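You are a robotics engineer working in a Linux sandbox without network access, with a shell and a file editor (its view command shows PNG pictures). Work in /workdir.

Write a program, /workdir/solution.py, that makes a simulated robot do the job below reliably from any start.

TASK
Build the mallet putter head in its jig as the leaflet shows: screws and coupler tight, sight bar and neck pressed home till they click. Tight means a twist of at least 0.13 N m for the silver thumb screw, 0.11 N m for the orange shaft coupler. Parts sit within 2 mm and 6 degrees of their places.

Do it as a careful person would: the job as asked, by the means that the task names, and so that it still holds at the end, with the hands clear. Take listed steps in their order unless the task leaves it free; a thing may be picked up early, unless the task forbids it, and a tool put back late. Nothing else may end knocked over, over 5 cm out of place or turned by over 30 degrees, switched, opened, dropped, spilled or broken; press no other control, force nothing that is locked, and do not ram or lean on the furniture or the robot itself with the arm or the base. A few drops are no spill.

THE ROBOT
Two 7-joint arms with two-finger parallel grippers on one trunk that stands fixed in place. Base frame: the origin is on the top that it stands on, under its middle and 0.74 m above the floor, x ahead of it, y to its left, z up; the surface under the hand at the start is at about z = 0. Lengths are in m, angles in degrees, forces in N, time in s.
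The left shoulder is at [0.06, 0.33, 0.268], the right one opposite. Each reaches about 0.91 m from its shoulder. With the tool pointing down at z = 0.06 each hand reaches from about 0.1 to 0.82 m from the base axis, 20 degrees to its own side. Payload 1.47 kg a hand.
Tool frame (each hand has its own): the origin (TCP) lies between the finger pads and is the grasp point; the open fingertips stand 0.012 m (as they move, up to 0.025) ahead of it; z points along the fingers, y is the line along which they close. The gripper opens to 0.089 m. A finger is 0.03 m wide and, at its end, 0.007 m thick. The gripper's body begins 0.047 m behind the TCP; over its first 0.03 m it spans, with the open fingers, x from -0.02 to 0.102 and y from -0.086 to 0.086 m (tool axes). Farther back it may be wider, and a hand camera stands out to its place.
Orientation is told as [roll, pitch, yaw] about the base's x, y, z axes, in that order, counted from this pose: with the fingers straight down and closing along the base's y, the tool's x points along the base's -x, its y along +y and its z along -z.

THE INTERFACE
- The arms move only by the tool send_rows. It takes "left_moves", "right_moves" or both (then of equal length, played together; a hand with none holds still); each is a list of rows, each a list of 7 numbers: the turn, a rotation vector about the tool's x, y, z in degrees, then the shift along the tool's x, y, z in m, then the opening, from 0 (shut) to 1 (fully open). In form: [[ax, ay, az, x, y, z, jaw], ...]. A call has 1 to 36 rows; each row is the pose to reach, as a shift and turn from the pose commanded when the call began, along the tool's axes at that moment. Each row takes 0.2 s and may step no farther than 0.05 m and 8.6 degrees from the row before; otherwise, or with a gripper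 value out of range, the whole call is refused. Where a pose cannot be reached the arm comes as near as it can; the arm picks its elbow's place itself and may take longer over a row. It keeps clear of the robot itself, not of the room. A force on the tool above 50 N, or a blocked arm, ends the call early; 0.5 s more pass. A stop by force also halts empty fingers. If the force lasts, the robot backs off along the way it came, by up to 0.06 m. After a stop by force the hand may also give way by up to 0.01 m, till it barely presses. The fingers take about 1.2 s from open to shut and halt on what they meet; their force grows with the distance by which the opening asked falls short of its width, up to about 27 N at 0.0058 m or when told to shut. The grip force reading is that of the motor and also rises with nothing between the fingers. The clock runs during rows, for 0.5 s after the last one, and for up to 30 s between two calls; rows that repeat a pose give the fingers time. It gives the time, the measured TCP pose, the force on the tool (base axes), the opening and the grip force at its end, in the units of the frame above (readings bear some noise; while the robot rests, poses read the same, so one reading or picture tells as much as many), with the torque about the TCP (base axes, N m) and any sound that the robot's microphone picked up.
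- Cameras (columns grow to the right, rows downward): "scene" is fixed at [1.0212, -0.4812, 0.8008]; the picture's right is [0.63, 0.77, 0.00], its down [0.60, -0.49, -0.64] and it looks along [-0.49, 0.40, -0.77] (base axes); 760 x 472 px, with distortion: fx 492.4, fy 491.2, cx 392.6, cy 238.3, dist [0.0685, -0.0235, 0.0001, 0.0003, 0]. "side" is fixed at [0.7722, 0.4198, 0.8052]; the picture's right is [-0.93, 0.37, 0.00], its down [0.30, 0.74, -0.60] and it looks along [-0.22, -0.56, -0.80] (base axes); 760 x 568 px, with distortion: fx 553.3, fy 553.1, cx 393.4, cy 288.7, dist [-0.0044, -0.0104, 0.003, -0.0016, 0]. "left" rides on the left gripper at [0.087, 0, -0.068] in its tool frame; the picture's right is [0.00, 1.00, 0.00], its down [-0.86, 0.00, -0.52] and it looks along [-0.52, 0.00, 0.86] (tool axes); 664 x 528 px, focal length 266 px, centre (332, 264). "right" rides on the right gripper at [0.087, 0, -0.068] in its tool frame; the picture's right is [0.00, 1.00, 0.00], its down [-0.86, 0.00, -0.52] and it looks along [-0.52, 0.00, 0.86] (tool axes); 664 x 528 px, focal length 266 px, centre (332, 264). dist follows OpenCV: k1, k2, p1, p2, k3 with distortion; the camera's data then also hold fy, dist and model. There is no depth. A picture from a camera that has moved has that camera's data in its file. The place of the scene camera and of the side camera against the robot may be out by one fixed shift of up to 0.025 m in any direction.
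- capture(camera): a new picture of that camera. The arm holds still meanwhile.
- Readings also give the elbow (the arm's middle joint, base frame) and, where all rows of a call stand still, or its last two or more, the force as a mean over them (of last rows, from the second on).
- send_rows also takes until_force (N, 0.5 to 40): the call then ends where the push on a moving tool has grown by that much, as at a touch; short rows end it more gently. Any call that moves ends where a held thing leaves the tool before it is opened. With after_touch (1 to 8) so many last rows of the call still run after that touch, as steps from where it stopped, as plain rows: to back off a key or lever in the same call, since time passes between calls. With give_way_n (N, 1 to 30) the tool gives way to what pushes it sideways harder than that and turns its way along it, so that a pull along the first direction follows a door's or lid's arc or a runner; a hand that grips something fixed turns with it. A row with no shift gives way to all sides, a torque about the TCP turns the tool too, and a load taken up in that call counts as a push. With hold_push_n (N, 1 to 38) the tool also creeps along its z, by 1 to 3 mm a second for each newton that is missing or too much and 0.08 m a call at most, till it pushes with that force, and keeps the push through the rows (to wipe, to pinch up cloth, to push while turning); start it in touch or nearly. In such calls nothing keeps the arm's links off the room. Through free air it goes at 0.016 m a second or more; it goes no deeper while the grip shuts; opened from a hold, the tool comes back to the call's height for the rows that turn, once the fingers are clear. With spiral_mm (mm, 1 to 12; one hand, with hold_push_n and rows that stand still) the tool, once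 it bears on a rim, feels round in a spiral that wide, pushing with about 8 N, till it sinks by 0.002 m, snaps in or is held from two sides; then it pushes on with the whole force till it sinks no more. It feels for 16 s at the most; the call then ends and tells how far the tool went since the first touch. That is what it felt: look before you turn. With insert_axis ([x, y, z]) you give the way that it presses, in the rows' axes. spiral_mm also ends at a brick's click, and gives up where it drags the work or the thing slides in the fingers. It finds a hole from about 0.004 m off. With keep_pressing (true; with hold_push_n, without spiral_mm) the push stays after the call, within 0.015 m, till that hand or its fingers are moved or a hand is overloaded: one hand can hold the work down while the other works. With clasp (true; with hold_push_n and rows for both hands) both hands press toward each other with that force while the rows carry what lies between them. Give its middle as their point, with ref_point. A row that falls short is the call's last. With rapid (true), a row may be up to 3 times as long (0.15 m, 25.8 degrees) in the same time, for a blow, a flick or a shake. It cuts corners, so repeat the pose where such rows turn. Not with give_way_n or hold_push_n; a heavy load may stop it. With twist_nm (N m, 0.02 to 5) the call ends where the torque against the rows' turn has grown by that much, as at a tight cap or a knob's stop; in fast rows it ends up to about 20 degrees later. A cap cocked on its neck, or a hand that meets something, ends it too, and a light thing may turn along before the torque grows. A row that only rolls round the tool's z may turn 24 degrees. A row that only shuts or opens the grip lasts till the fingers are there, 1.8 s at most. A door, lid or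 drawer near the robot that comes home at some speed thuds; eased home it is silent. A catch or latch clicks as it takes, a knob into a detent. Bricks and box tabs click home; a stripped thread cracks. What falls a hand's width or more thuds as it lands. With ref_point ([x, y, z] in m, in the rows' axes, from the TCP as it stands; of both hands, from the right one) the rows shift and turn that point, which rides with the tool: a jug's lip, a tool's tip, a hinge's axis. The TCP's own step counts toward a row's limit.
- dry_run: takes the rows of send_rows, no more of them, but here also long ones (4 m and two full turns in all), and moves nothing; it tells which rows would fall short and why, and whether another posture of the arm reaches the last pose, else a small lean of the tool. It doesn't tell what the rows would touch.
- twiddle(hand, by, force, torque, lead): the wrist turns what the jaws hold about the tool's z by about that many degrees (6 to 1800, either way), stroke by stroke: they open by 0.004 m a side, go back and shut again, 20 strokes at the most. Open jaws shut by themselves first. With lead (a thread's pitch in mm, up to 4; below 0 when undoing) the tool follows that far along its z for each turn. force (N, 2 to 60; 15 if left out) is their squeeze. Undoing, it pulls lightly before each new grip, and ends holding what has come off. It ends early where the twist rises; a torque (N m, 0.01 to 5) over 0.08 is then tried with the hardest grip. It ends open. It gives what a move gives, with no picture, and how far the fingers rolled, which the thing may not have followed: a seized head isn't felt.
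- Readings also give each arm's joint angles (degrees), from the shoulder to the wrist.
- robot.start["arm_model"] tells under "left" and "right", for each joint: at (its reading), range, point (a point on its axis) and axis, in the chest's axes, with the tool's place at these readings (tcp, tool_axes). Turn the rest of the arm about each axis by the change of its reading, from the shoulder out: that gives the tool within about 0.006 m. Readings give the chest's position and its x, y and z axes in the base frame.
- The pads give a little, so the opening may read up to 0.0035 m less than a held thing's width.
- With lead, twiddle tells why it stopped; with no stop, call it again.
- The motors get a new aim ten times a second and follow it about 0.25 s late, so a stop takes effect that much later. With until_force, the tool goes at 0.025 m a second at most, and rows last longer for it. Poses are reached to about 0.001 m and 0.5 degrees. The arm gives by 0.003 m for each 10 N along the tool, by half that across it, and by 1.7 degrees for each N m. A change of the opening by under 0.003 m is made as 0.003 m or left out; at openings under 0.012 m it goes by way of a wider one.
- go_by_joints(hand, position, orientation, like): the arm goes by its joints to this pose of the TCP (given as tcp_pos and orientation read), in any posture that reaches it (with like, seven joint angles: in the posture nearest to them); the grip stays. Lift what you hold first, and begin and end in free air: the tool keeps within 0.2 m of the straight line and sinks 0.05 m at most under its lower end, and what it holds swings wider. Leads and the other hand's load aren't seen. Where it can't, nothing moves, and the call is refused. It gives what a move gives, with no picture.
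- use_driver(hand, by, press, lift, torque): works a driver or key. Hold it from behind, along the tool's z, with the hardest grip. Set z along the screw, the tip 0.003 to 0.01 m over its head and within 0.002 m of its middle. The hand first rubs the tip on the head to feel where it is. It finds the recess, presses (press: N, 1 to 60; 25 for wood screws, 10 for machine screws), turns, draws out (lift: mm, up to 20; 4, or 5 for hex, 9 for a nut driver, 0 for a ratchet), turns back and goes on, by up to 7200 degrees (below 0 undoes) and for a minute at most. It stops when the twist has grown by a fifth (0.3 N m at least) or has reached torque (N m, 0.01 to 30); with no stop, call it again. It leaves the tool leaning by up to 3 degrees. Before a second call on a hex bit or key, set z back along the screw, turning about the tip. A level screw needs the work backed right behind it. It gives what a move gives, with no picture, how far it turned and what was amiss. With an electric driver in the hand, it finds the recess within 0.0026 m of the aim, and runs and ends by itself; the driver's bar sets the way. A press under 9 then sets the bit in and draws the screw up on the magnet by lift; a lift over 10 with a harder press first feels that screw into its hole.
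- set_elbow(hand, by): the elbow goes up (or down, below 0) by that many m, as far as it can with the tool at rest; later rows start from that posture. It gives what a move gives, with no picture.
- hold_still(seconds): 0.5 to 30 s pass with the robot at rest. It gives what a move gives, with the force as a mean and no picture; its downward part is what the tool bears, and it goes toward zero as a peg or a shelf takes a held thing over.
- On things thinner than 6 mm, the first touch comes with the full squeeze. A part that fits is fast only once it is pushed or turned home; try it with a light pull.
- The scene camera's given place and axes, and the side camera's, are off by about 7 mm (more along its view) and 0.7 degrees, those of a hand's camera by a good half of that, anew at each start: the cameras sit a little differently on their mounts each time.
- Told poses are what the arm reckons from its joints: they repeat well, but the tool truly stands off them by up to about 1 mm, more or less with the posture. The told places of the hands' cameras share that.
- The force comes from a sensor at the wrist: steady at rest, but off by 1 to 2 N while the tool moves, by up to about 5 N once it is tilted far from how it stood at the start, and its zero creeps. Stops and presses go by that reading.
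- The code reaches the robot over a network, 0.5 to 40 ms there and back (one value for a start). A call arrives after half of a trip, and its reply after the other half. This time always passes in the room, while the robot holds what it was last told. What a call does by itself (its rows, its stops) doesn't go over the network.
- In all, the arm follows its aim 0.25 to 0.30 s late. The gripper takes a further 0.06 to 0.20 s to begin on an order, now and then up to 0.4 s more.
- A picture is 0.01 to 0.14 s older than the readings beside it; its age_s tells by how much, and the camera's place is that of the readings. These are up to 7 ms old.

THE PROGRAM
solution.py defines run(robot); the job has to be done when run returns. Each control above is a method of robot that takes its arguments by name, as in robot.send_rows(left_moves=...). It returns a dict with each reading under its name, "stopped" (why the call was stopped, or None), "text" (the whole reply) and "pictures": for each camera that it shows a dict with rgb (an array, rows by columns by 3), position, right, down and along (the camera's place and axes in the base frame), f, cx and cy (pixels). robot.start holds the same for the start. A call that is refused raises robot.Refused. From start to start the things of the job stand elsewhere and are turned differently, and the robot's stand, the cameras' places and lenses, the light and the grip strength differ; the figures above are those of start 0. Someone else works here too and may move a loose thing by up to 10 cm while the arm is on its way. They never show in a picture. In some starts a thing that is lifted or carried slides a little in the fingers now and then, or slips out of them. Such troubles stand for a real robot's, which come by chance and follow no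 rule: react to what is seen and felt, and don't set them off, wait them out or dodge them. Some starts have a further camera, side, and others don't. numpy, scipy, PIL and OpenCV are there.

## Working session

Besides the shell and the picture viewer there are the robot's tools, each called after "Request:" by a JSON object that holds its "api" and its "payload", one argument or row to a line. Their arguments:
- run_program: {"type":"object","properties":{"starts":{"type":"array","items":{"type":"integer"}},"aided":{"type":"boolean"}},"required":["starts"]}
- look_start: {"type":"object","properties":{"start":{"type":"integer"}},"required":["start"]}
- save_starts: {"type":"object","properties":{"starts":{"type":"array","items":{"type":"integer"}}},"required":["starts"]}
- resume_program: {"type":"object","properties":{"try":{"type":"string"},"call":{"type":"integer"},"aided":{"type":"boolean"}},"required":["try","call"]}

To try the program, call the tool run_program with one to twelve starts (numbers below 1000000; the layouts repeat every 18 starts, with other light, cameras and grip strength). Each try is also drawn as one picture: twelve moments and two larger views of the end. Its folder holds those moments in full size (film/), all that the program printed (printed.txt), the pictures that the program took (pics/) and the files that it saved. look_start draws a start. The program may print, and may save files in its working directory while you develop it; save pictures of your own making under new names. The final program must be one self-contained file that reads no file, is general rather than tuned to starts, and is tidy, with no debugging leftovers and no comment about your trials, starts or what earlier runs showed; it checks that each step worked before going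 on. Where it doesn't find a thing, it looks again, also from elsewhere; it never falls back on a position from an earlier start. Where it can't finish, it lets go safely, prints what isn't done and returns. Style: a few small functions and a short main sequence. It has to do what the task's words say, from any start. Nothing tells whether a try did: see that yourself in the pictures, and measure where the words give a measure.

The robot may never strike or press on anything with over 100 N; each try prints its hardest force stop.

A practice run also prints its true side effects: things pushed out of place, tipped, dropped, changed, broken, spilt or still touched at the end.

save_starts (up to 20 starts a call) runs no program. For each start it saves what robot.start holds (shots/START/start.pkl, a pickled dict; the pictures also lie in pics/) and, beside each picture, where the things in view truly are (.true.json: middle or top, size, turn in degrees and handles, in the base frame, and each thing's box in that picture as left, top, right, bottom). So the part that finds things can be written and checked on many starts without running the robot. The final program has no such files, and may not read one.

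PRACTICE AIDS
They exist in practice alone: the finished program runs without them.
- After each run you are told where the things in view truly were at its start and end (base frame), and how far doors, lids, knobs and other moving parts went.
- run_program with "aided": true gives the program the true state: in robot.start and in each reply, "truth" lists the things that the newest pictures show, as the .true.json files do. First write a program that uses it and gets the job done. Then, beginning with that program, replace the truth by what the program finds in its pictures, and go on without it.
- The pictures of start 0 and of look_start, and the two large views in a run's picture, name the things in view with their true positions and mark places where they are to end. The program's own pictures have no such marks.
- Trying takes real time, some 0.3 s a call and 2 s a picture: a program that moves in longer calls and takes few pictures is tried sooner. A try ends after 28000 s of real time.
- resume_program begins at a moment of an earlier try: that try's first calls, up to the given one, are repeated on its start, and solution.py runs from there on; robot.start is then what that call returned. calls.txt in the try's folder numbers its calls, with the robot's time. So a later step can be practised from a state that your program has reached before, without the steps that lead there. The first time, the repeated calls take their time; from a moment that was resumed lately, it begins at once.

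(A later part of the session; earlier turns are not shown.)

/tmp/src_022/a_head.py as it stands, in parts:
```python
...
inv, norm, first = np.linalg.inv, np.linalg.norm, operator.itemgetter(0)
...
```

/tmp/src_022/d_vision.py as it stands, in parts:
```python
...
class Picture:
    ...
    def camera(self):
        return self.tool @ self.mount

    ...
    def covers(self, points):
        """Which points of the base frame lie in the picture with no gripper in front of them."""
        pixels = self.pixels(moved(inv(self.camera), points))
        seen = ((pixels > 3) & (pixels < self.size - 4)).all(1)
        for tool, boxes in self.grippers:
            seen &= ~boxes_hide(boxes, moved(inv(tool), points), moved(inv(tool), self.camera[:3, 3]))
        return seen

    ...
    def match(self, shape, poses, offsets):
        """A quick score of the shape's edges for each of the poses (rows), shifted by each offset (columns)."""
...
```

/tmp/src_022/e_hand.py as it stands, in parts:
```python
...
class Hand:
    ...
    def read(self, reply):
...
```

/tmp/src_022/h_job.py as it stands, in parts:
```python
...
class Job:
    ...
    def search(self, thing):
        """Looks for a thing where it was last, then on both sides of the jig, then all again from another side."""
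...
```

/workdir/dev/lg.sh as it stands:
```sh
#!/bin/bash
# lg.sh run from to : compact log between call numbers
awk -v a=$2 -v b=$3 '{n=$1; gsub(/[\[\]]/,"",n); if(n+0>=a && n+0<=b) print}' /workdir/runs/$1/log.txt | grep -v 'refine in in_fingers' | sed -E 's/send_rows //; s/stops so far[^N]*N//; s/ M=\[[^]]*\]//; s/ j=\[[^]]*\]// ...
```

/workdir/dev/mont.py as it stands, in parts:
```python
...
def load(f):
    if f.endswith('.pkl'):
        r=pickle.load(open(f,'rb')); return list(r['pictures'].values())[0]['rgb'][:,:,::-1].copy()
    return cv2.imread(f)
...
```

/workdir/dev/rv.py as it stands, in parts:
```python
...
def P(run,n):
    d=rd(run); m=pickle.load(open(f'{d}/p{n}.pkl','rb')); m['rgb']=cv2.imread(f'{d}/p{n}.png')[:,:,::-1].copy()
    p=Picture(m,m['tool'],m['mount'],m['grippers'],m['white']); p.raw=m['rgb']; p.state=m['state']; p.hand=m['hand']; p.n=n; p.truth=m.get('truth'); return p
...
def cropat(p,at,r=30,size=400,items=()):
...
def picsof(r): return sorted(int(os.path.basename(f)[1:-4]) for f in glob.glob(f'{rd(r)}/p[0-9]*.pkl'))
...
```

```bash
cd /workdir; dev/lg.sh 022_start48 428 480 330 | grep -v CHECKP
```

```text
 428 t=669.4 l p=[530. 40. 187.] o=[ 20.8 -42.9 -104.3] F=[ 0.3 0.1 -1.1] w=9.5/20.8 
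[428] in_fingers thumb screw 0.47 slid [ 0.7 -0.1 -1.4] [-0. 3.9 -0.1]
 429 t=671.4 r p=[522.7 -20.7 214.5] o=[ 22.4 47.1 -73.2] F=[-0.8 -1.5 0.8] w=27.7/0.1 
 430 t=673.0 r {'until_force': 5} p=[525.9 -4.9 202.1] o=[ 22.4 47. -73.2] F=[-1. -1.4 0.7] w=27.7/0.0 
 431 t=674.3 r p=[526. -4.9 202.1] o=[ 22.5 47. -73.1] F=[-0.6 -1.2 0.8] w=18.6/21.0 
 432 t=675.6 l p=[529.9 40. 186.9] o=[ 20.7 -42.9 -104.3] F=[ 0.1 0.1 -0.7] w=17.5/0.0 
 433 t=677.0 l p=[522.4 68.7 214.7] o=[ 20.7 -42.9 -104.3] F=[ 0.1 -0.1 -0.8] w=17.5/0.0 
 434 t=678.1 l p=[513.6 103.5 249.5] o=[ 20.8 -42.9 -104.3] F=[ 0. -0.2 -0.7] w=17.5/0.0 
 435 t=680.2 l p=[501.1 410.1 299.8] o=[ -0.1 -0.3 -90.1] F=[-0.1 0. -0.7] w=17.5/0.1 
 436 t=684.4 r p=[484.3 -59.3 89.8] o=[ 0. -0.1 -150.1] F=[-0.9 -1. 1.1] w=18.6/21.0 
 438 t=686.0 r p=[445. 10.4 97.2] o=[ 0. -0.1 -150. ] F=[-0.8 -1. 0.9] w=18.6/21.1 
 440 t=687.2 r p=[517.1 4.6 98.1] o=[ 0. -0.1 -150. ] F=[-0.8 -0.9 1. ] w=17.9/20.9 
[441] refine in measure_base share 0.69 n=1499 moved [ 0.6 -0.2 -0.3] [-0. -0. 0.] [529.8 39.5 -0.3] tilt 0.0 yaw -0.1
[441] in_fingers thumb screw 0.52 slid [0.9 0.1 1.6] [ 0.2 2.8 -0. ]
 442 t=689.0 r p=[517.4 4.6 83.6] o=[ 0. -0.1 -150.1] F=[-0.9 -1.1 1.2] w=17.9/21.2 
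[442] tool [517.4 4.9 68.9] short 0
 443 t=690.3 r {'until_force': 4} p=[517.8 4.9 76.8] o=[ 0. -0.1 -150.1] F=[-0.8 -0.9 1.7] w=17.9/20.9 stopped in row 2 : FORCE
 444 t=707.4 r {'hold_push_n': 8, 'spiral_mm': 4} p=[517.8 4.7 76.4] o=[ 0. 0.3 -150. ] F=[ 1.2 -2.4 7.4] w=17.9/20.9 the right tool went since the first touch: [0.0, -0.0003, -0.0004] 
[444] FAILED Failed('the thumb screw did not go in')
 445 t=708.7 r p=[514. 5.3 116.2] o=[ -0.1 0.2 -149.9] F=[-1. -1.2 1.1] w=17.9/20.9 
 446 t=712.5 r p=[ 500.1 -330.3 300.5] o=[ 0.1 0.3 90. ] F=[-0.8 -1.1 0.7] w=17.9/21.1 
 447 t=716.2 r p=[486.2 -59.4 89.3] o=[ 0. -0.2 -150. ] F=[-0.8 -1.4 1. ] w=17.9/20.9 
 449 t=717.9 r p=[446.2 9.8 96.1] o=[ 0. -0.2 -150. ] F=[-0.8 -1.2 0.9] w=17.9/20.7 
 451 t=719.5 r p=[517.9 4.1 97.8] o=[ -0.1 0.2 -150.1] F=[-1. -1.2 0.8] w=17.9/20.8 
[452] refine in measure_base share 0.49 n=1506 moved [0.1 0.1 0.2] [ 0. 0. -0.1] [529.9 39.6 -0.1] tilt 0.0 yaw -0.2
[452] in_fingers thumb screw 0.42 slid [-0.8 -0. 2.2] [ 0.1 -12.5 0. ]
 453 t=721.8 r p=[513.6 2.7 90.3] o=[ 0.2 12.8 -150.2] F=[-2.1 -2.5 7.7] w=17.9/21.2 
[453] FAILED Failed('the right hand did not get where it was to go')
 454 t=723.4 r p=[503.3 -2.4 129.7] o=[ 0.2 12.5 -150.1] F=[-0.6 -1. 0.6] w=17.9/21.3 
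 455 t=727.5 r p=[ 499.9 -331.1 299.4] o=[ 0. -0.3 89.9] F=[-0.9 -1.1 1. ] w=17.9/20.9 
 456 t=730.0 r p=[ 505.4 -429.7 56.8] o=[ 0.1 12.4 89.9] F=[-0.9 -1. 1. ] w=17.9/21.3 
 457 t=731.3 r {'until_force': 2.5} p=[ 505.5 -430.3 46.6] o=[ 0.1 12.4 89.9] F=[-1.2 -0.8 2.3] w=17.9/20.8 stopped in row 2 : FORCE
 458 t=732.6 r p=[ 505.5 -430.4 46.6] o=[ 0.1 12.4 89.9] F=[-0.8 -0.9 1.5] w=27.4/0.0 
 459 t=734.0 r p=[ 505.5 -421.8 85.8] o=[ 0.1 12.4 89.9] F=[-0.7 -0.8 1.1] w=27.4/0.1 
[459] PUT ASIDE
[459] grip thumb screw right 0.0 w19.4+8 tilt0 at[ 0. 0. 43.1] final=True -> None
 460 t=737.6 r p=[ 435.5 -480.2 69.7] o=[ 0. 0.2 179.9] F=[-0.6 -1.1 1.3] w=88.9/0.2 
 462 t=738.9 r p=[ 435. -390.2 69.4] o=[ 0.1 0.2 179.9] F=[-0.4 -1. 1. ] w=88.9/0.0 
 464 t=740.0 r p=[ 506. -436.5 69.6] o=[ -0.2 -0.2 179.9] F=[-0.6 -0.7 1. ] w=88.9/0.0 
[465] locate thumb screw 1.19 [ 503.6 -433. -0. ] tilt 3.0 yaw -65.3 moved [-1.8 2. -1.8]
[465] grip thumb screw right 0.0 w19.4+8 tilt0 at[ 0. 0. 43.1] final=True -> None
 466 t=742.6 r p=[ 504.4 -432.7 68.3] o=[ 0.1 0.2 -179.6] F=[-0.5 -1. 1.3] w=27.7/0.1 
 467 t=744.3 r {'until_force': 5} p=[ 503.7 -433.9 44.1] o=[ -0.2 -0.2 -179.6] F=[-0.7 -0.8 1.4] w=27.7/0.1 
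 468 t=745.6 r p=[ 503.7 -433.9 44.1] o=[ -0.2 -0.2 -179.6] F=[-0.6 -0.9 1.4] w=18.6/20.8 
 469 t=746.9 r p=[ 504.3 -434. 64.3] o=[ -0.2 -0.2 -179.6] F=[-0.6 -1. 0.8] w=18.6/20.9 
 470 t=749.9 r p=[484.6 -60. 88.7] o=[ 0.1 0. -150.2] F=[-0.6 -1. 1.3] w=18.6/20.6 
 472 t=751.5 r p=[445.7 9. 96.7] o=[ 0.1 -0.1 -150.2] F=[-0.6 -1. 1. ] w=18.6/21.2 
 474 t=753.1 r p=[516.4 4. 98.1] o=[ 0.1 0. -150.2] F=[-0.6 -1. 1.1] w=18.6/20.9 
[475] refine in measure_base share 0.49 n=1487 moved [-0.2 0.1 -0.1] [0. 0. 0.1] [529.7 39.7 -0.1] tilt 0.0 yaw -0.1
[475] in_fingers thumb screw 0.48 slid [ 0.5 -0. 0.1] [ 0.1 -1.6 0. ]
 476 t=754.9 r p=[517.3 5.2 88.1] o=[ 0.2 0.2 -150.3] F=[-1. -1.9 6.4] w=18.6/21.1 
[476] FAILED Failed('the right hand did not get where it was to go')
 477 t=756.5 r p=[515.8 4.4 129.4] o=[ 0.1 -0.1 -150.2] F=[-0.7 -1. 0.9] w=18.6/21.5 
 478 t=760.2 r p=[ 500.8 -330.8 298.9] o=[ 0.2 0.1 90. ] F=[-0.6 -1. 1. ] w=18.6/21.0 
 479 t=763.9 r p=[484.5 -59.6 90.6] o=[ -0.1 0. -150.2] F=[-1.2 -1.2 1.1] w=0.0/16.9 stopped in row 16 : the held thing left the tool
[479] FAILED Failed('the thumb screw slipped out of the fingers')
 480 t=765.4 r p=[485.1 -59.3 135.6] o=[ -0.1 0.1 -150.2] F=[-0.7 -0.9 1.2] w=0.0/16.9 
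```

```bash
cd /workdir; grep -h "spiral" runs/0{14,15,18,22}_*/log.txt | sed -E 's/ M=\[[^]]*\]//; s/ j=\[[^]]*\]//; s/stops so far[^N]*N//' | cut -c1-300 | head -30; python3 - <<'E'
import re,glob
for f in sorted(glob.glob('/workdir/runs/0[12][4582]_*/log.txt')):
    L=open(f).read().split('\n')
    for k,l in enumerate(L):
        m=re.match(r'\[(\d+)\] tool \[\s*(\S+)\s+(\S+)\s+(\S+)\s*\] short',l)
        if not m: continue
        inf=[x for x in L[max(k-40,0):k] if 'in_fingers' in x and 'refine' not in x][-1]
        if 'screw' not in inf and 'coupler' not in inf: continue
        z=float(re.search(r'p=\[\s*(\S+)\s+(\S+)\s+([-\d.]+)',L[k+1])[3]); w=re.search(r'w=(\S+)',L[k+1])[1]
        print(f.split('/')[-2][1:],inf.split('in_fingers')[1].strip()[:62],'| above',round(z-float(m[4]),1),w)
E
```

```text
  495 t=1094.7 send_rows l {'hold_push_n': 8, 'spiral_mm': 4} p=[523.8  40.1  66.1] o=[  0.2   0.6 178.2] F=[-0.6  0.7  1.1] w=17.9/28.2 the left tool went since the first touch: [-0.0009, 0.0008, -0.0068] stopped in row 8 (left hand): it sank and bears again, or is held from two sides; the commande
  476 t=1085.8 send_rows l {'hold_push_n': 8, 'spiral_mm': 4} p=[550.9 133.2  77. ] o=[   0.6    1.3 -178.8] F=[ 7.4 -2.   5.6] w=14.1/27.8 the left tool went since the first touch: [-0.004, 0.0005, -0.0016] 
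  77 t=119.0 send_rows r {'hold_push_n': 8, 'spiral_mm': 4} p=[565.1  36.6  55.9] o=[  0.2   0.  -89.8] F=[0.2 0.1 1.5] w=8.0/27.3 the right tool went since the first touch: [-0.0017, -0.0043, -0.0082] stopped in row 8 (right hand): it sank and bears again, or is held from two sides; the commanded p
  165 t=240.4 send_rows r {'hold_push_n': 8, 'spiral_mm': 4} p=[497.1  55.3  56.4] o=[  -0.1    1.3 -136. ] F=[4.7 5.7 4. ] w=16.0/28.0 the right tool went since the first touch: [-0.0018, -0.0028, 0.0003] 
  195 t=276.2 send_rows r {'hold_push_n': 8, 'spiral_mm': 4} p=[544.3   0.4  56.9] o=[   0.3   -3.2 -180. ] F=[-1.  -0.4  0.9] w=16.0/27.6 the right tool went since the first touch: [-0.0006, -0.0003, -0.0064] stopped in row 8 (right hand): it sank and bears again, or is held from two sides; the com
  537 t=1095.3 send_rows l {'hold_push_n': 8, 'spiral_mm': 4} p=[523.9  40.   64.8] o=[ -0.1   0.1 179. ] F=[-0.1  0.6  0.1] w=17.9/28.3 the left tool went since the first touch: [0.0002, 0.0003, -0.0067] stopped in row 8 (left hand): it sank and bears again, or is held from two sides; the commanded
  77 t=117.3 send_rows r {'hold_push_n': 8, 'spiral_mm': 4} p=[565.9 -60.8  56.7] o=[  0.9   0.8 -88.5] F=[0.2 0.5 0.7] w=8.0/25.7 the right tool went since the first touch: [-0.0009, -0.0014, 0.0003] stopped in row 8 (right hand): it sank and bears again, or is held from two sides; the commanded po
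  467 t=965.8 send_rows r {'hold_push_n': 8, 'spiral_mm': 4} p=[573.9 -13.8 103.6] o=[  0.1   0.  179.3] F=[-2.6 -5.3  8.3] w=14.7/25.7 the right tool went since the first touch: [-0.0004, 0.0031, -0.0008] 
  165 t=244.7 send_rows r {'hold_push_n': 8, 'spiral_mm': 4} p=[565.3  -9.3  56.9] o=[-0.5  5.2 90.6] F=[2.6 3.5 8.9] w=8.0/26.9 the right tool went since the first touch: [-0.0016, -0.0017, -0.0002] 
  195 t=289.9 send_rows r {'hold_push_n': 8, 'spiral_mm': 4} p=[556.6  -9.3  55.9] o=[ 0.3  0.  90.2] F=[-0.7 -1.   0.3] w=4.7/25.8 the right tool went since the first touch: [-0.0004, 0.0, -0.0078] stopped in row 8 (right hand): it sank and bears again, or is held from two sides; the commanded pose
  164 t=223.0 send_rows r {'hold_push_n': 8, 'spiral_mm': 4} p=[495.5   3.2  57.7] o=[   0.1    7.7 -136.7] F=[4.6 3.9 6.3] w=16.0/27.7 the right tool went since the first touch: [-0.0027, -0.0024, 0.0003] 
  252 t=337.4 send_rows r {'hold_push_n': 8, 'spiral_mm': 4} p=[525.3 -11.8  60. ] o=[  -0.4    0.3 -179.4] F=[6.4 5.2 7.3] w=12.0/27.6 the right tool went since the first touch: [-0.0016, -0.0022, -0.001] 
  297 t=409.1 send_rows r {'hold_push_n': 8, 'spiral_mm': 4} p=[517.7 -46.1  75. ] o=[  -0.6    1.4 -149.6] F=[ 0.7  1.6 -0.5] w=18.9/28.2 the right tool went since the first touch: [-0.0008, -0.0016, 0.0001] stopped in row 8 (right hand): it sank and bears again, or is held from two sides; the comm
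  436 t=990.5 send_rows r {'hold_push_n': 8, 'spiral_mm': 4} p=[526.3 -12.2  70.8] o=[ -0.3   0.1 179.9] F=[0.3 3.1 6.5] w=17.9/28.0 the right tool went since the first touch: [0.0004, -0.0017, -0.0008] 
  447 t=1020.5 send_rows r {'hold_push_n': 8, 'spiral_mm': 4} p=[525.9  -9.5  70.5] o=[ -0.6   0.  180. ] F=[-2.1  0.8  8.7] w=17.9/28.2 the right tool went since the first touch: [-0.0001, -0.001, -0.0003] 
  458 t=1050.7 send_rows r {'hold_push_n': 8, 'spiral_mm': 4} p=[525.4 -10.2  70.1] o=[  -0.3    0.2 -178.7] F=[-0.7  2.   6.6] w=17.9/27.2 the right tool went since the first touch: [-0.0005, -0.0006, -0.0003] 
  541 t=1175.6 send_rows l {'hold_push_n': 8, 'spiral_mm': 4} p=[574.   33.1 103.9] o=[ -0.1  -0.1 179.7] F=[-1.3  1.   1.4] w=14.0/28.2 the left tool went since the first touch: [-0.001, -0.0005, -0.0175] stopped in row 8 (left hand): it sank and bears again, or is held from two sides; the commande
  95 t=156.4 send_rows l {'hold_push_n': 8, 'spiral_mm': 4} p=[514.8  41.1  56.2] o=[  0.9  -0.8 -89.9] F=[ 0.3 -1.1  1. ] w=8.0/27.8 the left tool went since the first touch: [-0.0022, 0.0007, 0.0003] stopped in row 8 (left hand): it sank and bears again, or is held from two sides; the commanded po
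  203 t=334.1 send_rows l {'hold_push_n': 8, 'spiral_mm': 4} p=[503.6  22.6  58.5] o=[ -1.1 -11.3  91.1] F=[16.6 -0.7  3. ] w=5.3/26.5 the left tool went since the first touch: [-0.002, -0.004, -0.0046] 
  280 t=457.4 send_rows l {'hold_push_n': 8, 'spiral_mm': 4} p=[447.9  55.9  56.3] o=[   0.1    0.5 -132.2] F=[7.5 7.1 7.7] w=15.5/27.7 the left tool went since the first touch: [-0.0015, -0.0004, 0.0] 
  340 t=533.0 send_rows r {'hold_push_n': 8, 'spiral_mm': 4} p=[490.6  79.2  56.5] o=[  0.   -0.1 180. ] F=[-0.3 -0.2  1.3] w=16.0/27.6 the right tool went since the first touch: [-0.0028, -0.0002, -0.0085] stopped in row 8 (right hand): it sank and bears again, or is held from two sides; the comman
  164 t=213.9 send_rows r {'hold_push_n': 8, 'spiral_mm': 4} p=[498.5 -43.7  56.2] o=[   0.    0. -135.] F=[-0.3  0.4  0.6] w=15.8/27.9 the right tool went since the first touch: [-0.0017, -0.0012, -0.008] stopped in row 8 (right hand): it sank and bears again, or is held from two sides; the command
  399 t=842.4 send_rows l {'hold_push_n': 8, 'spiral_mm': 4} p=[551.1 -16.   78. ] o=[   0.6    0.7 -179.8] F=[ 4.  -2.7 -2.8] w=13.9/27.8 the left tool went since the first touch: [-0.0023, 0.0018, -0.0012] heard: snap stopped in row 8 (left hand): it sank and bears again, or is held from two sides
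  77 t=117.9 send_rows r {'hold_push_n': 8, 'spiral_mm': 4} p=[565.2  89.7  56.2] o=[  1.1   0.5 -89.7] F=[0.5 0.9 0.5] w=8.1/24.8 the right tool went since the first touch: [-0.0016, -0.0009, 0.0003] stopped in row 8 (right hand): it sank and bears again, or is held from two sides; the commanded po
  167 t=237.3 send_rows r {'hold_push_n': 8, 'spiral_mm': 4} p=[491.   98.2  56.1] o=[   0.1    0.2 -135.2] F=[-0.1  0.4  0.7] w=16.1/25.6 the right tool went since the first touch: [-0.001, -0.0008, -0.0071] stopped in row 8 (right hand): it sank and bears again, or is held from two sides; the comm
  77 t=124.4 send_rows l {'hold_push_n': 8, 'spiral_mm': 4} p=[565.9 140.   56.1] o=[  0.3   1.  -90. ] F=[0.  0.1 1.9] w=8.0/27.6 the left tool went since the first touch: [-0.0005, -0.0018, -0.0113] stopped in row 8 (left hand): it sank and bears again, or is held from two sides; the commanded pos
  140 t=215.0 send_rows r {'hold_push_n': 8, 'spiral_mm': 4} p=[499.1 121.5  58. ] o=[ -1.7  -0.1 135.5] F=[0.8 1.3 0.1] w=16.0/27.5 the right tool went since the first touch: [-0.0016, -0.0023, 0.0003] stopped in row 8 (right hand): it sank and bears again, or is held from two sides; the commanded 
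  259 t=382.4 send_rows r {'hold_push_n': 8, 'spiral_mm': 4} p=[493.3 179.   56.4] o=[   0.1   -0.3 -177.2] F=[-4.4 -1.1 11.3] w=16.0/27.9 the right tool went since the first touch: [0.0003, -0.0021, 0.0]  
  474 t=1080.6 send_rows l {'hold_push_n': 8, 'spiral_mm': 4} p=[501.6 183.4  78.4] o=[   0.3    0.5 -179.4] F=[ 2.1 -0.2  0.3] w=14.1/27.6 the left tool went since the first touch: [-0.0028, 0.0012, -0.0018] heard: snap  stopped in row 8 (left hand): it sank and bears again, or is held from two sid
  77 t=129.5 send_rows r {'hold_push_n': 8, 'spiral_mm': 4} p=[567.   89.5  56. ] o=[ -0.2   0.8 -90.3] F=[-4.9 -1.  11. ] w=8.0/28.6 the right tool went since the first touch: [0.0004, -0.0025, 0.0] 
12_start0 thumb screw 1.15 slid [-0.5  0.1  0.3] [ 0.2  0.6 -0. ] | above 4.8 19.2/27.1
12_start0 thumb screw 0.53 slid [-2.6  0.4  6. ] [ 0.1 13.8 -0. ] | above 12.0 18.0/26.7
12_start0 thumb screw 1.01 slid [ 0.3 -0.8  0.6] [-0.5  1.1  0. ] | above 15.4 17.2/27.1
12_start0 thumb screw 0.97 slid [ 3.2 -0.1  2.7] [-0.2 12.7  0. ] | above 11.0 17.7/26.8
12_start0 thumb screw 0.74 slid [0.1 0.6 0.1] [ 0.9 13.6 -0.1] | above 11.3 18.4/26.8
12_start12 thumb screw 1.19 slid [-0.5  0.2 -0. ] [-0.2  0.9  0. ] | above 4.9 18.7/28.2
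12_start12 thumb screw 1.27 slid [-0.2 -0.1 -0.2] [0.4 0.7 0. ] | above 5.0 18.7/27.2
12_start12 coupler 0.90 slid [-2.4  0.  -1.4] [ 0.1  2.2 -0. ] | above 4.8 17.7/27.5
12_start3 thumb screw 1.13 slid [-0.2  0.2  0.6] [-0.1  2.3  0. ] | above 5.7 19.1/28.0
12_start3 thumb screw 1.45 slid [-0.2  0.   0. ] [-0.   0.3  0. ] | above 4.6 18.8/27.9
12_start3 coupler 1.14 slid [ 0.  -0.2 -0.5] [0.4 1.3 0. ] | above 4.8 17.7/27.8
12_start9 thumb screw 1.25 slid [-0.1  0.   0.4] [ 0.1  0.5 -0. ] | above 5.2 18.4/27.6
12_start9 thumb screw 1.12 slid [-0.   0.1  0.4] [0.  1.1 0. ] | above 5.1 18.7/27.3
12_start9 coupler 1.08 slid [ 0.2 -0.2 -1. ] [ 0.2  1.6 -0. ] | above 5.2 17.7/27.7
14_start12 thumb screw 1.11 slid [-0.6  0.1 -0.5] [ 0.1  0.5 -0. ] | above 4.2 19.2/27.9
14_start12 thumb screw 1.31 slid [-0.1  0.   0.3] [0.1 0.8 0. ] | above 5.5 18.5/28.0
14_start12 coupler 1.06 slid [-0.2  0.1 -1.2] [ 0.5  1.7 -0. ] | above 3.3 17.7/28.7
14_start20 thumb screw 1.03 slid [0.  0.2 0.8] [-0.2  2.8 -0. ] | above 5.8 18.5/27.8
14_start20 thumb screw 1.04 slid [ 0.2 -0.1  0.6] [ 0.7  3.6 -0. ] | above 5.2 18.9/28.1
14_start20 coupler 1.25 slid [-0.1 -0.1 -0.7] [0.1 1.2 0. ] | above 3.3 17.8/27.6
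14_start25 thumb screw 1.29 slid [-0.4  0.2  0.2] [-0.1  0.4 -0. ] | above 4.8 18.9/28.0
14_start25 thumb screw 1.21 slid [-0.2  0.  -0.1] [0.1 0.5 0. ] | above 5.2 18.9/28.3
14_start25 coupler 1.07 slid [-0.3 -0.1  0.3] [ 0.2  0.1 -0. ] | above 4.5 17.7/27.5
14_start26 thumb screw 0.88 slid [-2.1  0.   4.5] [ 0.1  0.2 -0. ] | above 7.3 18.2/27.8
14_start26 thumb screw 1.37 slid [0.2 0.  0.7] [ 0.4  2.9 -0. ] | above 4.7 18.9/28.2
14_start28 thumb screw 1.34 slid [0.2 0.1 0.7] [ 0.1 -1.3 -0. ] | above 5.1 18.9/26.3
14_start28 thumb screw 1.36 slid [-0.2 -0.1 -0.3] [ 0.5 -0.3 -0. ] | above 4.1 19.2/25.6
14_start28 coupler 1.27 slid [ 0.1  0.  -1. ] [ 0.1  1.  -0. ] | above 3.9 18.9/25.9
14_start31 thumb screw 1.40 slid [-0.5  0.1 -0.2] [ 0.1  1.5 -0. ] | above 4.6 19.2/28.2
14_start31 thumb screw 1.38 slid [-0.  -0.1  0.1] [ 0.5  1.  -0. ] | above 4.5 18.8/28.5
14_start31 coupler 1.25 slid [-0.3 -0.2 -0.8] [-0.1  2.3  0. ] | above 4.0 17.6/27.8
14_start34 thumb screw 1.33 slid [-0.2  0.1  0.6] [ 0.2  0.3 -0. ] | above 9.1 18.9/28.2
14_start34 thumb screw 1.51 slid [-0.1  0.2 -0.2] [-0.2  1.1 -0. ] | above 5.3 18.9/28.3
14_start34 coupler 1.25 slid [ 0.2 -0.2 -0.7] [-0.1  0.7  0. ] | above 4.2 17.5/27.7
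14_start35 thumb screw 1.11 slid [-0.3  0.1  0. ] [ 0.1 -0.  -0. ] | above 4.7 18.7/27.8
14_start35 thumb screw 1.40 slid [0.2 0.2 0.8] [-0.3  1.2  0. ] | above 5.9 18.5/27.5
14_start35 coupler 1.20 slid [-0.  -0.  -0.4] [ 0.4  2.5 -0. ] | above 4.5 17.5/27.8
15_start18 thumb screw 0.54 slid [-0.5  0.2  0.1] [-0.1  0.5  0. ] | above 4.3 19.1/28.5
15_start18 thumb screw 0.54 slid [-0.3  0.1  0.3] [ 0.2  0.3 -0. ] | above 4.8 18.8/27.9
15_start18 coupler 0.48 slid [ 0.2 -0.1 -1.1] [0.3 1.3 0. ] | above 4.5 17.5/27.4
15_start19 thumb screw 0.51 slid [-0.2  0.1  0.2] [-0.1  0.9  0. ] | above 7.1 18.9/25.2
15_start19 thumb screw 0.50 slid [-0.9  0.1  1.4] [ 0.1 -4.3  0. ] | above 5.7 18.9/24.6
15_start19 coupler 0.49 slid [ 0.3 -0.  -0.4] [0.2 0.6 0. ] | above 4.3 17.7/24.6
15_start22 thumb screw 0.47 slid [-0.3  0.1  0.7] [-0.   0.2 -0. ] | above 5.4 19.2/28.0
15_start22 thumb screw 0.48 slid [-0.2  0.1  0.3] [-0.1  1.8 -0. ] | above 5.1 19.2/27.4
15_start22 coupler 0.53 slid [ 0.2  0.1 -0.2] [ 0.1  0.  -0. ] | above 4.6 17.6/28.4
15_start23 thumb screw 0.54 slid [-0.3  0.2  0.7] [-0.3  0.7 -0. ] | above 5.3 18.9/28.3
15_start23 thumb screw 0.47 slid [-0.  -0.1  0.2] [0.7 0.8 0. ] | above 5.2 18.9/27.8
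15_start23 coupler 0.45 slid [-0.1  0.1 -1.7] [ 0.1  1.9 -0. ] | above 4.5 17.6/28.0
15_start24 thumb screw 0.52 slid [-0.4  0.1  0.7] [-0.3  0.8  0. ] | above 6.1 18.8/28.0
15_start24 thumb screw 0.49 slid [-0.  -0.   0.1] [ 0.5  1.5 -0. ] | above 4.2 18.8/27.6
15_start24 coupler 0.52 slid [ 0.1 -0.1 -0.8] [0.6 0.8 0. ] | above 3.9 17.7/27.8
15_start29 thumb screw 0.52 slid [-0.1  0.   0.1] [ 0.2  0.3 -0. ] | above 5.0 18.8/28.2
15_start29 thumb screw 0.50 slid [-0.1  0.1  0.1] [ 0.   0.8 -0. ] | above 5.0 18.8/27.8
15_start29 coupler 0.53 slid [ 0.  -0.  -0.1] [ 0.3  0.1 -0. ] | above 5.2 17.5/27.8
15_start32 thumb screw 0.47 slid [-0.1  0.2  0.5] [ 0.2  1.6 -0. ] | above 8.5 19.2/27.1
15_start32 thumb screw 0.35 slid [ 0.1  0.1 -0. ] [0.2 0.2 0. ] | above 5.4 18.8/27.0
15_start32 coupler 0.48 slid [-0.2 -0.1 -0.7] [ 0.4  1.2 -0. ] | above 3.7 17.7/27.5
15_start33 thumb screw 0.45 slid [0.  0.1 0.5] [-0.1  2.4  0. ] | above 8.6 18.7/27.9
15_start33 thumb screw 0.44 slid [-0.4 -0.  -0.1] [ 0.5  0.5 -0. ] | above 4.9 18.7/27.3
15_start33 coupler 0.46 slid [ 0.1 -0.1 -0. ] [ 0.   1.8 -0. ] | above 5.4 17.6/27.7
18_start36 thumb screw 0.57 slid [-0.7  0.1 -0.6] [0.2 1.1 0. ] | above 3.6 19.2/27.6
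18_start36 thumb screw 0.56 slid [-0.2 -0.   0.1] [ 0.4 -1.2  0. ] | above 4.6 18.9/27.5
18_start38 thumb screw 0.43 slid [-0.   0.1  0.8] [ 0.   2.5 -0. ] | above 5.5 18.9/27.9
18_start38 thumb screw 0.40 slid [-0.8 -0.   1.1] [ 0.2 -4.3  0. ] | above 4.9 18.9/28.4
18_start38 coupler 0.50 slid [-0.1 -0.  -0.9] [ 0.5  1.3 -0. ] | above 8.8 17.5/27.9
18_start39 thumb screw 0.43 slid [-3.4  0.1  3. ] [-0.   1.2 -0. ] | above 6.1 18.9/28.5
18_start39 thumb screw 0.55 slid [-0.4  0.1 -0.1] [-0.1 -0.5 -0. ] | above 4.1 19.2/28.0
18_start39 thumb screw 0.37 slid [0.  0.1 0.9] [ 0.2  3.4 -0. ] | above 5.2 18.9/27.9
18_start40 thumb screw 0.44 slid [-0.1  0.   0.3] [-0.   1.8 -0. ] | above 5.4 18.9/22.7
18_start40 thumb screw 0.45 slid [ 0.1 -0.2  0.6] [ 0.4  0.6 -0. ] | above 5.5 18.9/22.7
18_start41 thumb screw 0.56 slid [-0.4 -0.1  0.4] [ 0.1 -1.  -0. ] | above 6.2 18.9/27.9
18_start41 thumb screw 0.49 slid [-0.1  0.2  0.2] [0.2 1.4 0. ] | above 4.7 18.9/28.2
18_start41 coupler 0.48 slid [ 0.6 -0.1  0.1] [0.  0.4 0. ] | above 10.2 17.5/28.0
18_start42 thumb screw 0.48 slid [-0.6  0.2  0.3] [0.2 0.  0. ] | above 4.1 18.9/28.2
18_start42 thumb screw 0.48 slid [-0.1  0.1 -0.4] [0.4 0.2 0. ] | above 5.1 18.9/28.0
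18_start43 thumb screw 0.49 slid [-0.6  0.2  0.2] [-0.1  1.1 -0. ] | above 4.6 18.8/28.4
18_start43 thumb screw 0.46 slid [-0.2 -0.  -0.2] [0.3 0.9 0. ] | above 4.5 18.8/27.5
18_start44 thumb screw 0.58 slid [-0.5  0.2  0.5] [-0.3  0.8 -0. ] | above 6.4 18.8/26.5
18_start44 thumb screw 0.51 slid [-0.1 -0.2  0.2] [ 0.9  0.7 -0. ] | above 5.7 18.8/26.8
18_start44 coupler 0.54 slid [ 0.2  0.1 -0.9] [ 0.2  1.2 -0. ] | above 3.6 17.5/26.9
18_start46 thumb screw 0.41 slid [-0.9  0.4 -0.9] [-0.3  2.2  0. ] | above 2.8 19.0/27.8
18_start46 thumb screw 0.42 slid [ 0.  -0.1  0.1] [0.3 2.2 0. ] | above 8.3 18.7/27.6
18_start46 coupler 0.47 slid [ 0.1 -0.1 -0.5] [ 0.   1.1 -0. ] | above 5.0 17.7/27.8
18_start47 thumb screw 0.47 slid [-0.1  0.1  1.2] [0.3 1.2 0. ] | above 5.5 18.3/21.1
18_start47 thumb screw 0.47 slid [-0.2 -0.1  0.1] [ 0.2  2.4 -0. ] | above 8.2 19.2/20.6
18_start47 coupler 0.49 slid [-0.6 -0.2  0.7] [-0.   0.7 -0. ] | above 5.5 17.7/20.3
22_start48 thumb screw 0.52 slid [0.9 0.1 1.6] [ 0.2  2.8 -0. ] | above 7.9 17.9/20.9
22_start48 thumb screw 0.46 slid [-0.  -0.   0.1] [-0.1  1.9  0. ] | above 17.8 19.4/20.8
22_start48 thumb screw 0.45 slid [-0.2 -0.1 -0.5] [ 0.7 -0.4 -0. ] | above 18.8 18.6/21.1
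22_start49 thumb screw 0.54 slid [-0.3  0.1 -0.4] [ 0.1  0.3 -0. ] | above 5.5 18.9/25.1
22_start49 thumb screw 0.43 slid [0.  0.1 2.8] [-0.1  0.7  0. ] | above 5.3 18.0/25.1
22_start49 coupler 0.50 slid [-0.1 -0.  -0.4] [ 0.2  1.7 -0. ] | above 4.3 17.7/25.1
22_start50 thumb screw 0.45 slid [-0.  -0.2  0. ] [0.  1.5 0. ] | above 5.7 18.8/27.5
22_start50 thumb screw 0.45 slid [-0.3 -0.  -0.7] [ 0.4  0.3 -0. ] | above 5.2 18.8/28.0
22_start50 coupler 0.44 slid [-0.  -0.2 -2. ] [ 0.3  1.7 -0. ] | above 2.9 17.6/27.7
22_start51 thumb screw 0.49 slid [ 0.2  0.2 -0.4] [-0.1  1.6 -0. ] | above 4.1 18.9/28.1
22_start51 thumb screw 0.51 slid [-0.5  0.1 -1.2] [-0.   0.6  0. ] | above 3.4 18.9/27.3
22_start51 coupler 0.51 slid [-0.   0.  -0.4] [-0.1  1.1 -0. ] | above 5.6 17.6/27.2
22_start52 thumb screw 0.57 slid [ 0.5  0.1 -0.5] [ 0.2  0.8 -0. ] | above 5.6 19.3/28.5
22_start52 thumb screw 0.48 slid [ 0.3 -0.  -0.5] [ 0.5 -0.2  0. ] | above 5.5 18.7/27.3
22_start52 coupler 0.53 slid [ 0.2 -0.1 -0.3] [-0.2  1.7  0. ] | above 5.5 17.6/27.8
22_start53 thumb screw 0.52 slid [ 0.2  0.2 -0.1] [-0.2  0.   0. ] | above 5.6 18.9/28.1
22_start53 thumb screw 0.45 slid [ 0.1  0.1 -0.5] [-0.1 -1.4  0. ] | above 4.9 18.9/27.9
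22_start53 coupler 0.48 slid [ 0.3 -0.2 -1.3] [-0.2  1.5  0. ] | above 2.7 17.7/27.7
22_start54 thumb screw 0.54 slid [ 0.1  0.4 -0. ] [-0.4 -0.1 -0. ] | above 5.8 18.8/23.8
22_start54 thumb screw 0.52 slid [0.3 0.  0.5] [ 0.4 -0.5 -0. ] | above 6.0 18.5/23.7
22_start54 coupler 0.49 slid [ 0.2 -0.1 -0.7] [ 0.3  1.6 -0. ] | above 2.7 17.5/23.6
22_start55 thumb screw 0.50 slid [ 0.3  0.3 -0.2] [-0.   0.8 -0. ] | above 5.1 19.2/28.1
22_start55 thumb screw 0.45 slid [-0.2  0.2  0. ] [-0.1  1.7  0. ] | above 5.5 18.9/27.8
22_start55 coupler 0.52 slid [ 0.3 -0.  -0.9] [ 0.1  1.8 -0. ] | above 10.8 17.8/28.0
22_start57 thumb screw 0.62 slid [ 0.3  0.2 -0.2] [-0.3 -0.6 -0. ] | above 5.4 18.7/27.7
22_start57 thumb screw 0.53 slid [0.2 0.1 0. ] [0.3 0.7 0. ] | above 5.0 18.7/27.8
22_start57 coupler 0.54 slid [ 0.4 -0.1 -0.5] [ 0.3 -0.2  0. ] | above 4.0 17.5/27.8
22_start58 thumb screw 0.52 slid [ 0.   0.1 -0.1] [-0.1  0.4  0. ] | above 5.1 18.7/27.6
22_start58 thumb screw 0.44 slid [ 0.1 -0.1  0.4] [0.1 2.2 0. ] | above 9.4 18.7/28.0
22_start58 coupler 0.52 slid [ 0.1 -0.2 -0. ] [0.3 0.1 0. ] | above 7.3 17.5/27.3
22_start59 thumb screw 0.53 slid [-0.6  0.2  0.1] [0.  1.3 0. ] | above 4.3 18.7/27.9
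22_start59 thumb screw 0.44 slid [0.  0.1 0.2] [-0.1  1.9  0. ] | above 9.2 18.7/27.4
22_start59 coupler 0.47 slid [-0.2  0.   0.4] [ 0.2 -0.2  0. ] | above 5.5 17.6/27.6
```

```bash
cd /workdir
ls runs/022_start56/film runs/022_start56/pics | head -30; cat runs/022_start56/pics/000_scene.json | head -c 900; python3 -c "
import pickle; s=pickle.load(open('/workdir/shots/2/start.pkl','rb')); print({k:(v if k!='rgb' else v.shape) for k,v in s['pictures']['scene'].items()})"
```

```text
runs/022_start56/film:
00_0s.png
01_55s.png
02_109s.png
03_177s.png
04_247s.png
05_341s.png
06_481s.png
07_713s.png
08_930s.png
09_1173s.png
10_1403s.png
11_1576s.png

runs/022_start56/pics:
000_left.json
000_left.png
000_right.json
000_right.png
000_scene.json
000_scene.png
000_side.json
000_side.png
008_right.json
008_right.png
010_right.json
010_right.png
013_right.json
013_right.png
015_right.json
{"position": [0.9123, -0.493, 0.7713], "right": [0.8246, 0.5657, 0.0], "down": [0.4178, -0.609, -0.6742], "along": [-0.3814, 0.556, -0.7385], "f": 481.0, "cx": 392.6, "cy": 238.3, "fy": 479.8, "dist": [0.0685, -0.0235, 0.0001, 0.0003, 0], "model": "radial", "age_s": 0.019}{'position': array([ 0.8769, -0.493 ,  0.7888]), 'right': array([0.8567, 0.5158, 0.    ]), 'down': array([ 0.3997, -0.6639, -0.6321]), 'along': array([-0.326 ,  0.5415, -0.7749]), 'f': 517.7, 'cx': 392.6, 'cy': 238.3, 'fy': 516.4, 'dist': array([ 0.0685, -0.0235,  0.0001,  0.0003,  0.    ]), 'model': 'radial', 'age_s': 0.085, 'rgb': (472, 760, 3)}
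```

View /workdir/runs/022_start56/film.png

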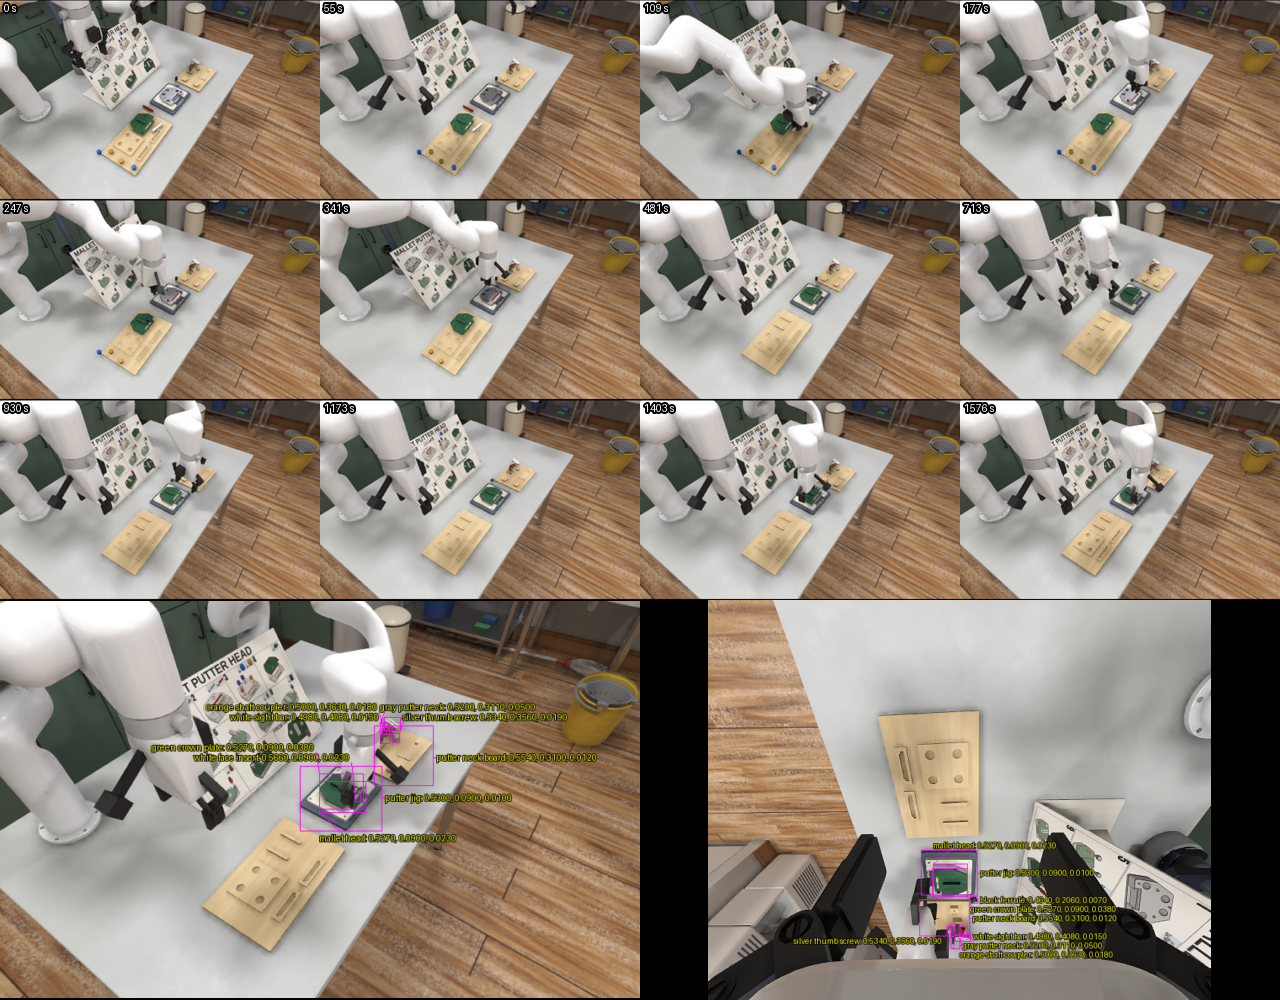

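```bash
cd /workdir; cat > /tmp/s1.py <<'E'
exec(open('/workdir/dev/rv.py').read())
rows=[]
for r,lo,hi,at in ('022_start56',355,370,(304,297,10)),('022_start56',454,470,(304,297,10)),('018_start45',308,322,(293,-18,8)),('018_start45',350,365,(293,-18,8)):
    ps=[P(r,n) for n in picsof(r) if lo<n<=hi]
    ps=[p for p in ps if p.covers(np.array([at],float))[0]]
    print(r,lo,[(p.n,round(norm(p.camera[:3,3]-at))) for p in ps])
    ps=sorted(ps,key=lambda p:norm(p.camera[:3,3]-at))[:4]
    rows.append(np.hstack([cropat(p,at,70,280) for p in ps]+[np.zeros((280,280,3),np.uint8)]*(4-len(ps))))
cv2.imwrite('/workdir/v/a.png',np.vstack(rows))
E
timeout 100 python3 /tmp/s1.py; grep -h "leaflet" shots/*/pics/000_scene.true.json | head -0; python3 - <<'E'
import json,glob
for n in range(18):
    for f in glob.glob(f'/workdir/shots/{n}/pics/000_s*.true.json'):
        d=json.load(open(f)); d=d if isinstance(d,list) else d.get('things',d)
        t=[x for x in d if 'leaflet' in x['name']]
        if t: print(n,{k:v for k,v in t[0].items() if k not in('name','box')}); break
E
```

```text
022_start56 355 [(363, 255), (367, 283), (369, 413)]
022_start56 454 [(455, 794), (458, 546), (460, 467), (464, 389), (466, 479), (468, 336), (470, 452)]
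018_start45 308 [(311, 254), (315, 282), (321, 481)]
018_start45 350 [(353, 456), (355, 326), (357, 448), (359, 321), (361, 461)]
0 {'centre': [0.245, -0.021, 0.133], 'size': [0.42, 0.193, 0.265], 'yaw': 103.0, 'tilt': 0, 'foot_top_z': [0.0, 0.265]}
1 {'centre': [0.26, -0.008, 0.133], 'size': [0.42, 0.193, 0.265], 'yaw': 81.0, 'tilt': 0, 'foot_top_z': [0.0, 0.265]}
2 {'centre': [0.241, 0.073, 0.133], 'size': [0.42, 0.193, 0.265], 'yaw': 91.0, 'tilt': 0, 'foot_top_z': [0.0, 0.265]}
3 {'centre': [0.261, 0.069, 0.133], 'size': [0.42, 0.193, 0.265], 'yaw': 100.0, 'tilt': 0, 'foot_top_z': [0.0, 0.265]}
5 {'centre': [0.226, 0.02, 0.133], 'size': [0.42, 0.193, 0.265], 'yaw': 99.0, 'tilt': 0, 'foot_top_z': [0.0, 0.265]}
6 {'centre': [0.246, 0.108, 0.133], 'size': [0.42, 0.193, 0.265], 'yaw': 88.0, 'tilt': 0, 'foot_top_z': [0.0, 0.265]}
7 {'centre': [0.258, 0.196, 0.133], 'size': [0.42, 0.193, 0.265], 'yaw': 92.0, 'tilt': 0, 'foot_top_z': [0.0, 0.265]}
8 {'centre': [0.26, 0.154, 0.133], 'size': [0.42, 0.193, 0.265], 'yaw': 79.0, 'tilt': 0, 'foot_top_z': [0.0, 0.265]}
9 {'centre': [0.189, 0.02, 0.133], 'size': [0.42, 0.193, 0.265], 'yaw': 87.0, 'tilt': 0, 'foot_top_z': [0.0, 0.265]}
10 {'centre': [0.239, -0.116, 0.133], 'size': [0.42, 0.193, 0.265], 'yaw': 90.0, 'tilt': 0, 'foot_top_z': [0.0, 0.265]}
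11 {'centre': [0.248, 0.039, 0.133], 'size': [0.42, 0.193, 0.265], 'yaw': 90.0, 'tilt': 0, 'foot_top_z': [0.0, 0.265]}
12 {'centre': [0.243, 0.059, 0.133], 'size': [0.42, 0.193, 0.265], 'yaw': 79.0, 'tilt': 0, 'foot_top_z': [0.0, 0.265]}
13 {'centre': [0.26, -0.025, 0.133], 'size': [0.42, 0.193, 0.265], 'yaw': 98.0, 'tilt': 0, 'foot_top_z': [0.0, 0.265]}
14 {'centre': [0.296, 0.094, 0.133], 'size': [0.42, 0.193, 0.265], 'yaw': 101.0, 'tilt': 0, 'foot_top_z': [0.0, 0.265]}
15 {'centre': [0.265, -0.016, 0.133], 'size': [0.42, 0.193, 0.265], 'yaw': 88.0, 'tilt': 0, 'foot_top_z': [0.0, 0.265]}
16 {'centre': [0.252, -0.029, 0.133], 'size': [0.42, 0.193, 0.265], 'yaw': 85.0, 'tilt': 0, 'foot_top_z': [0.0, 0.265]}
```

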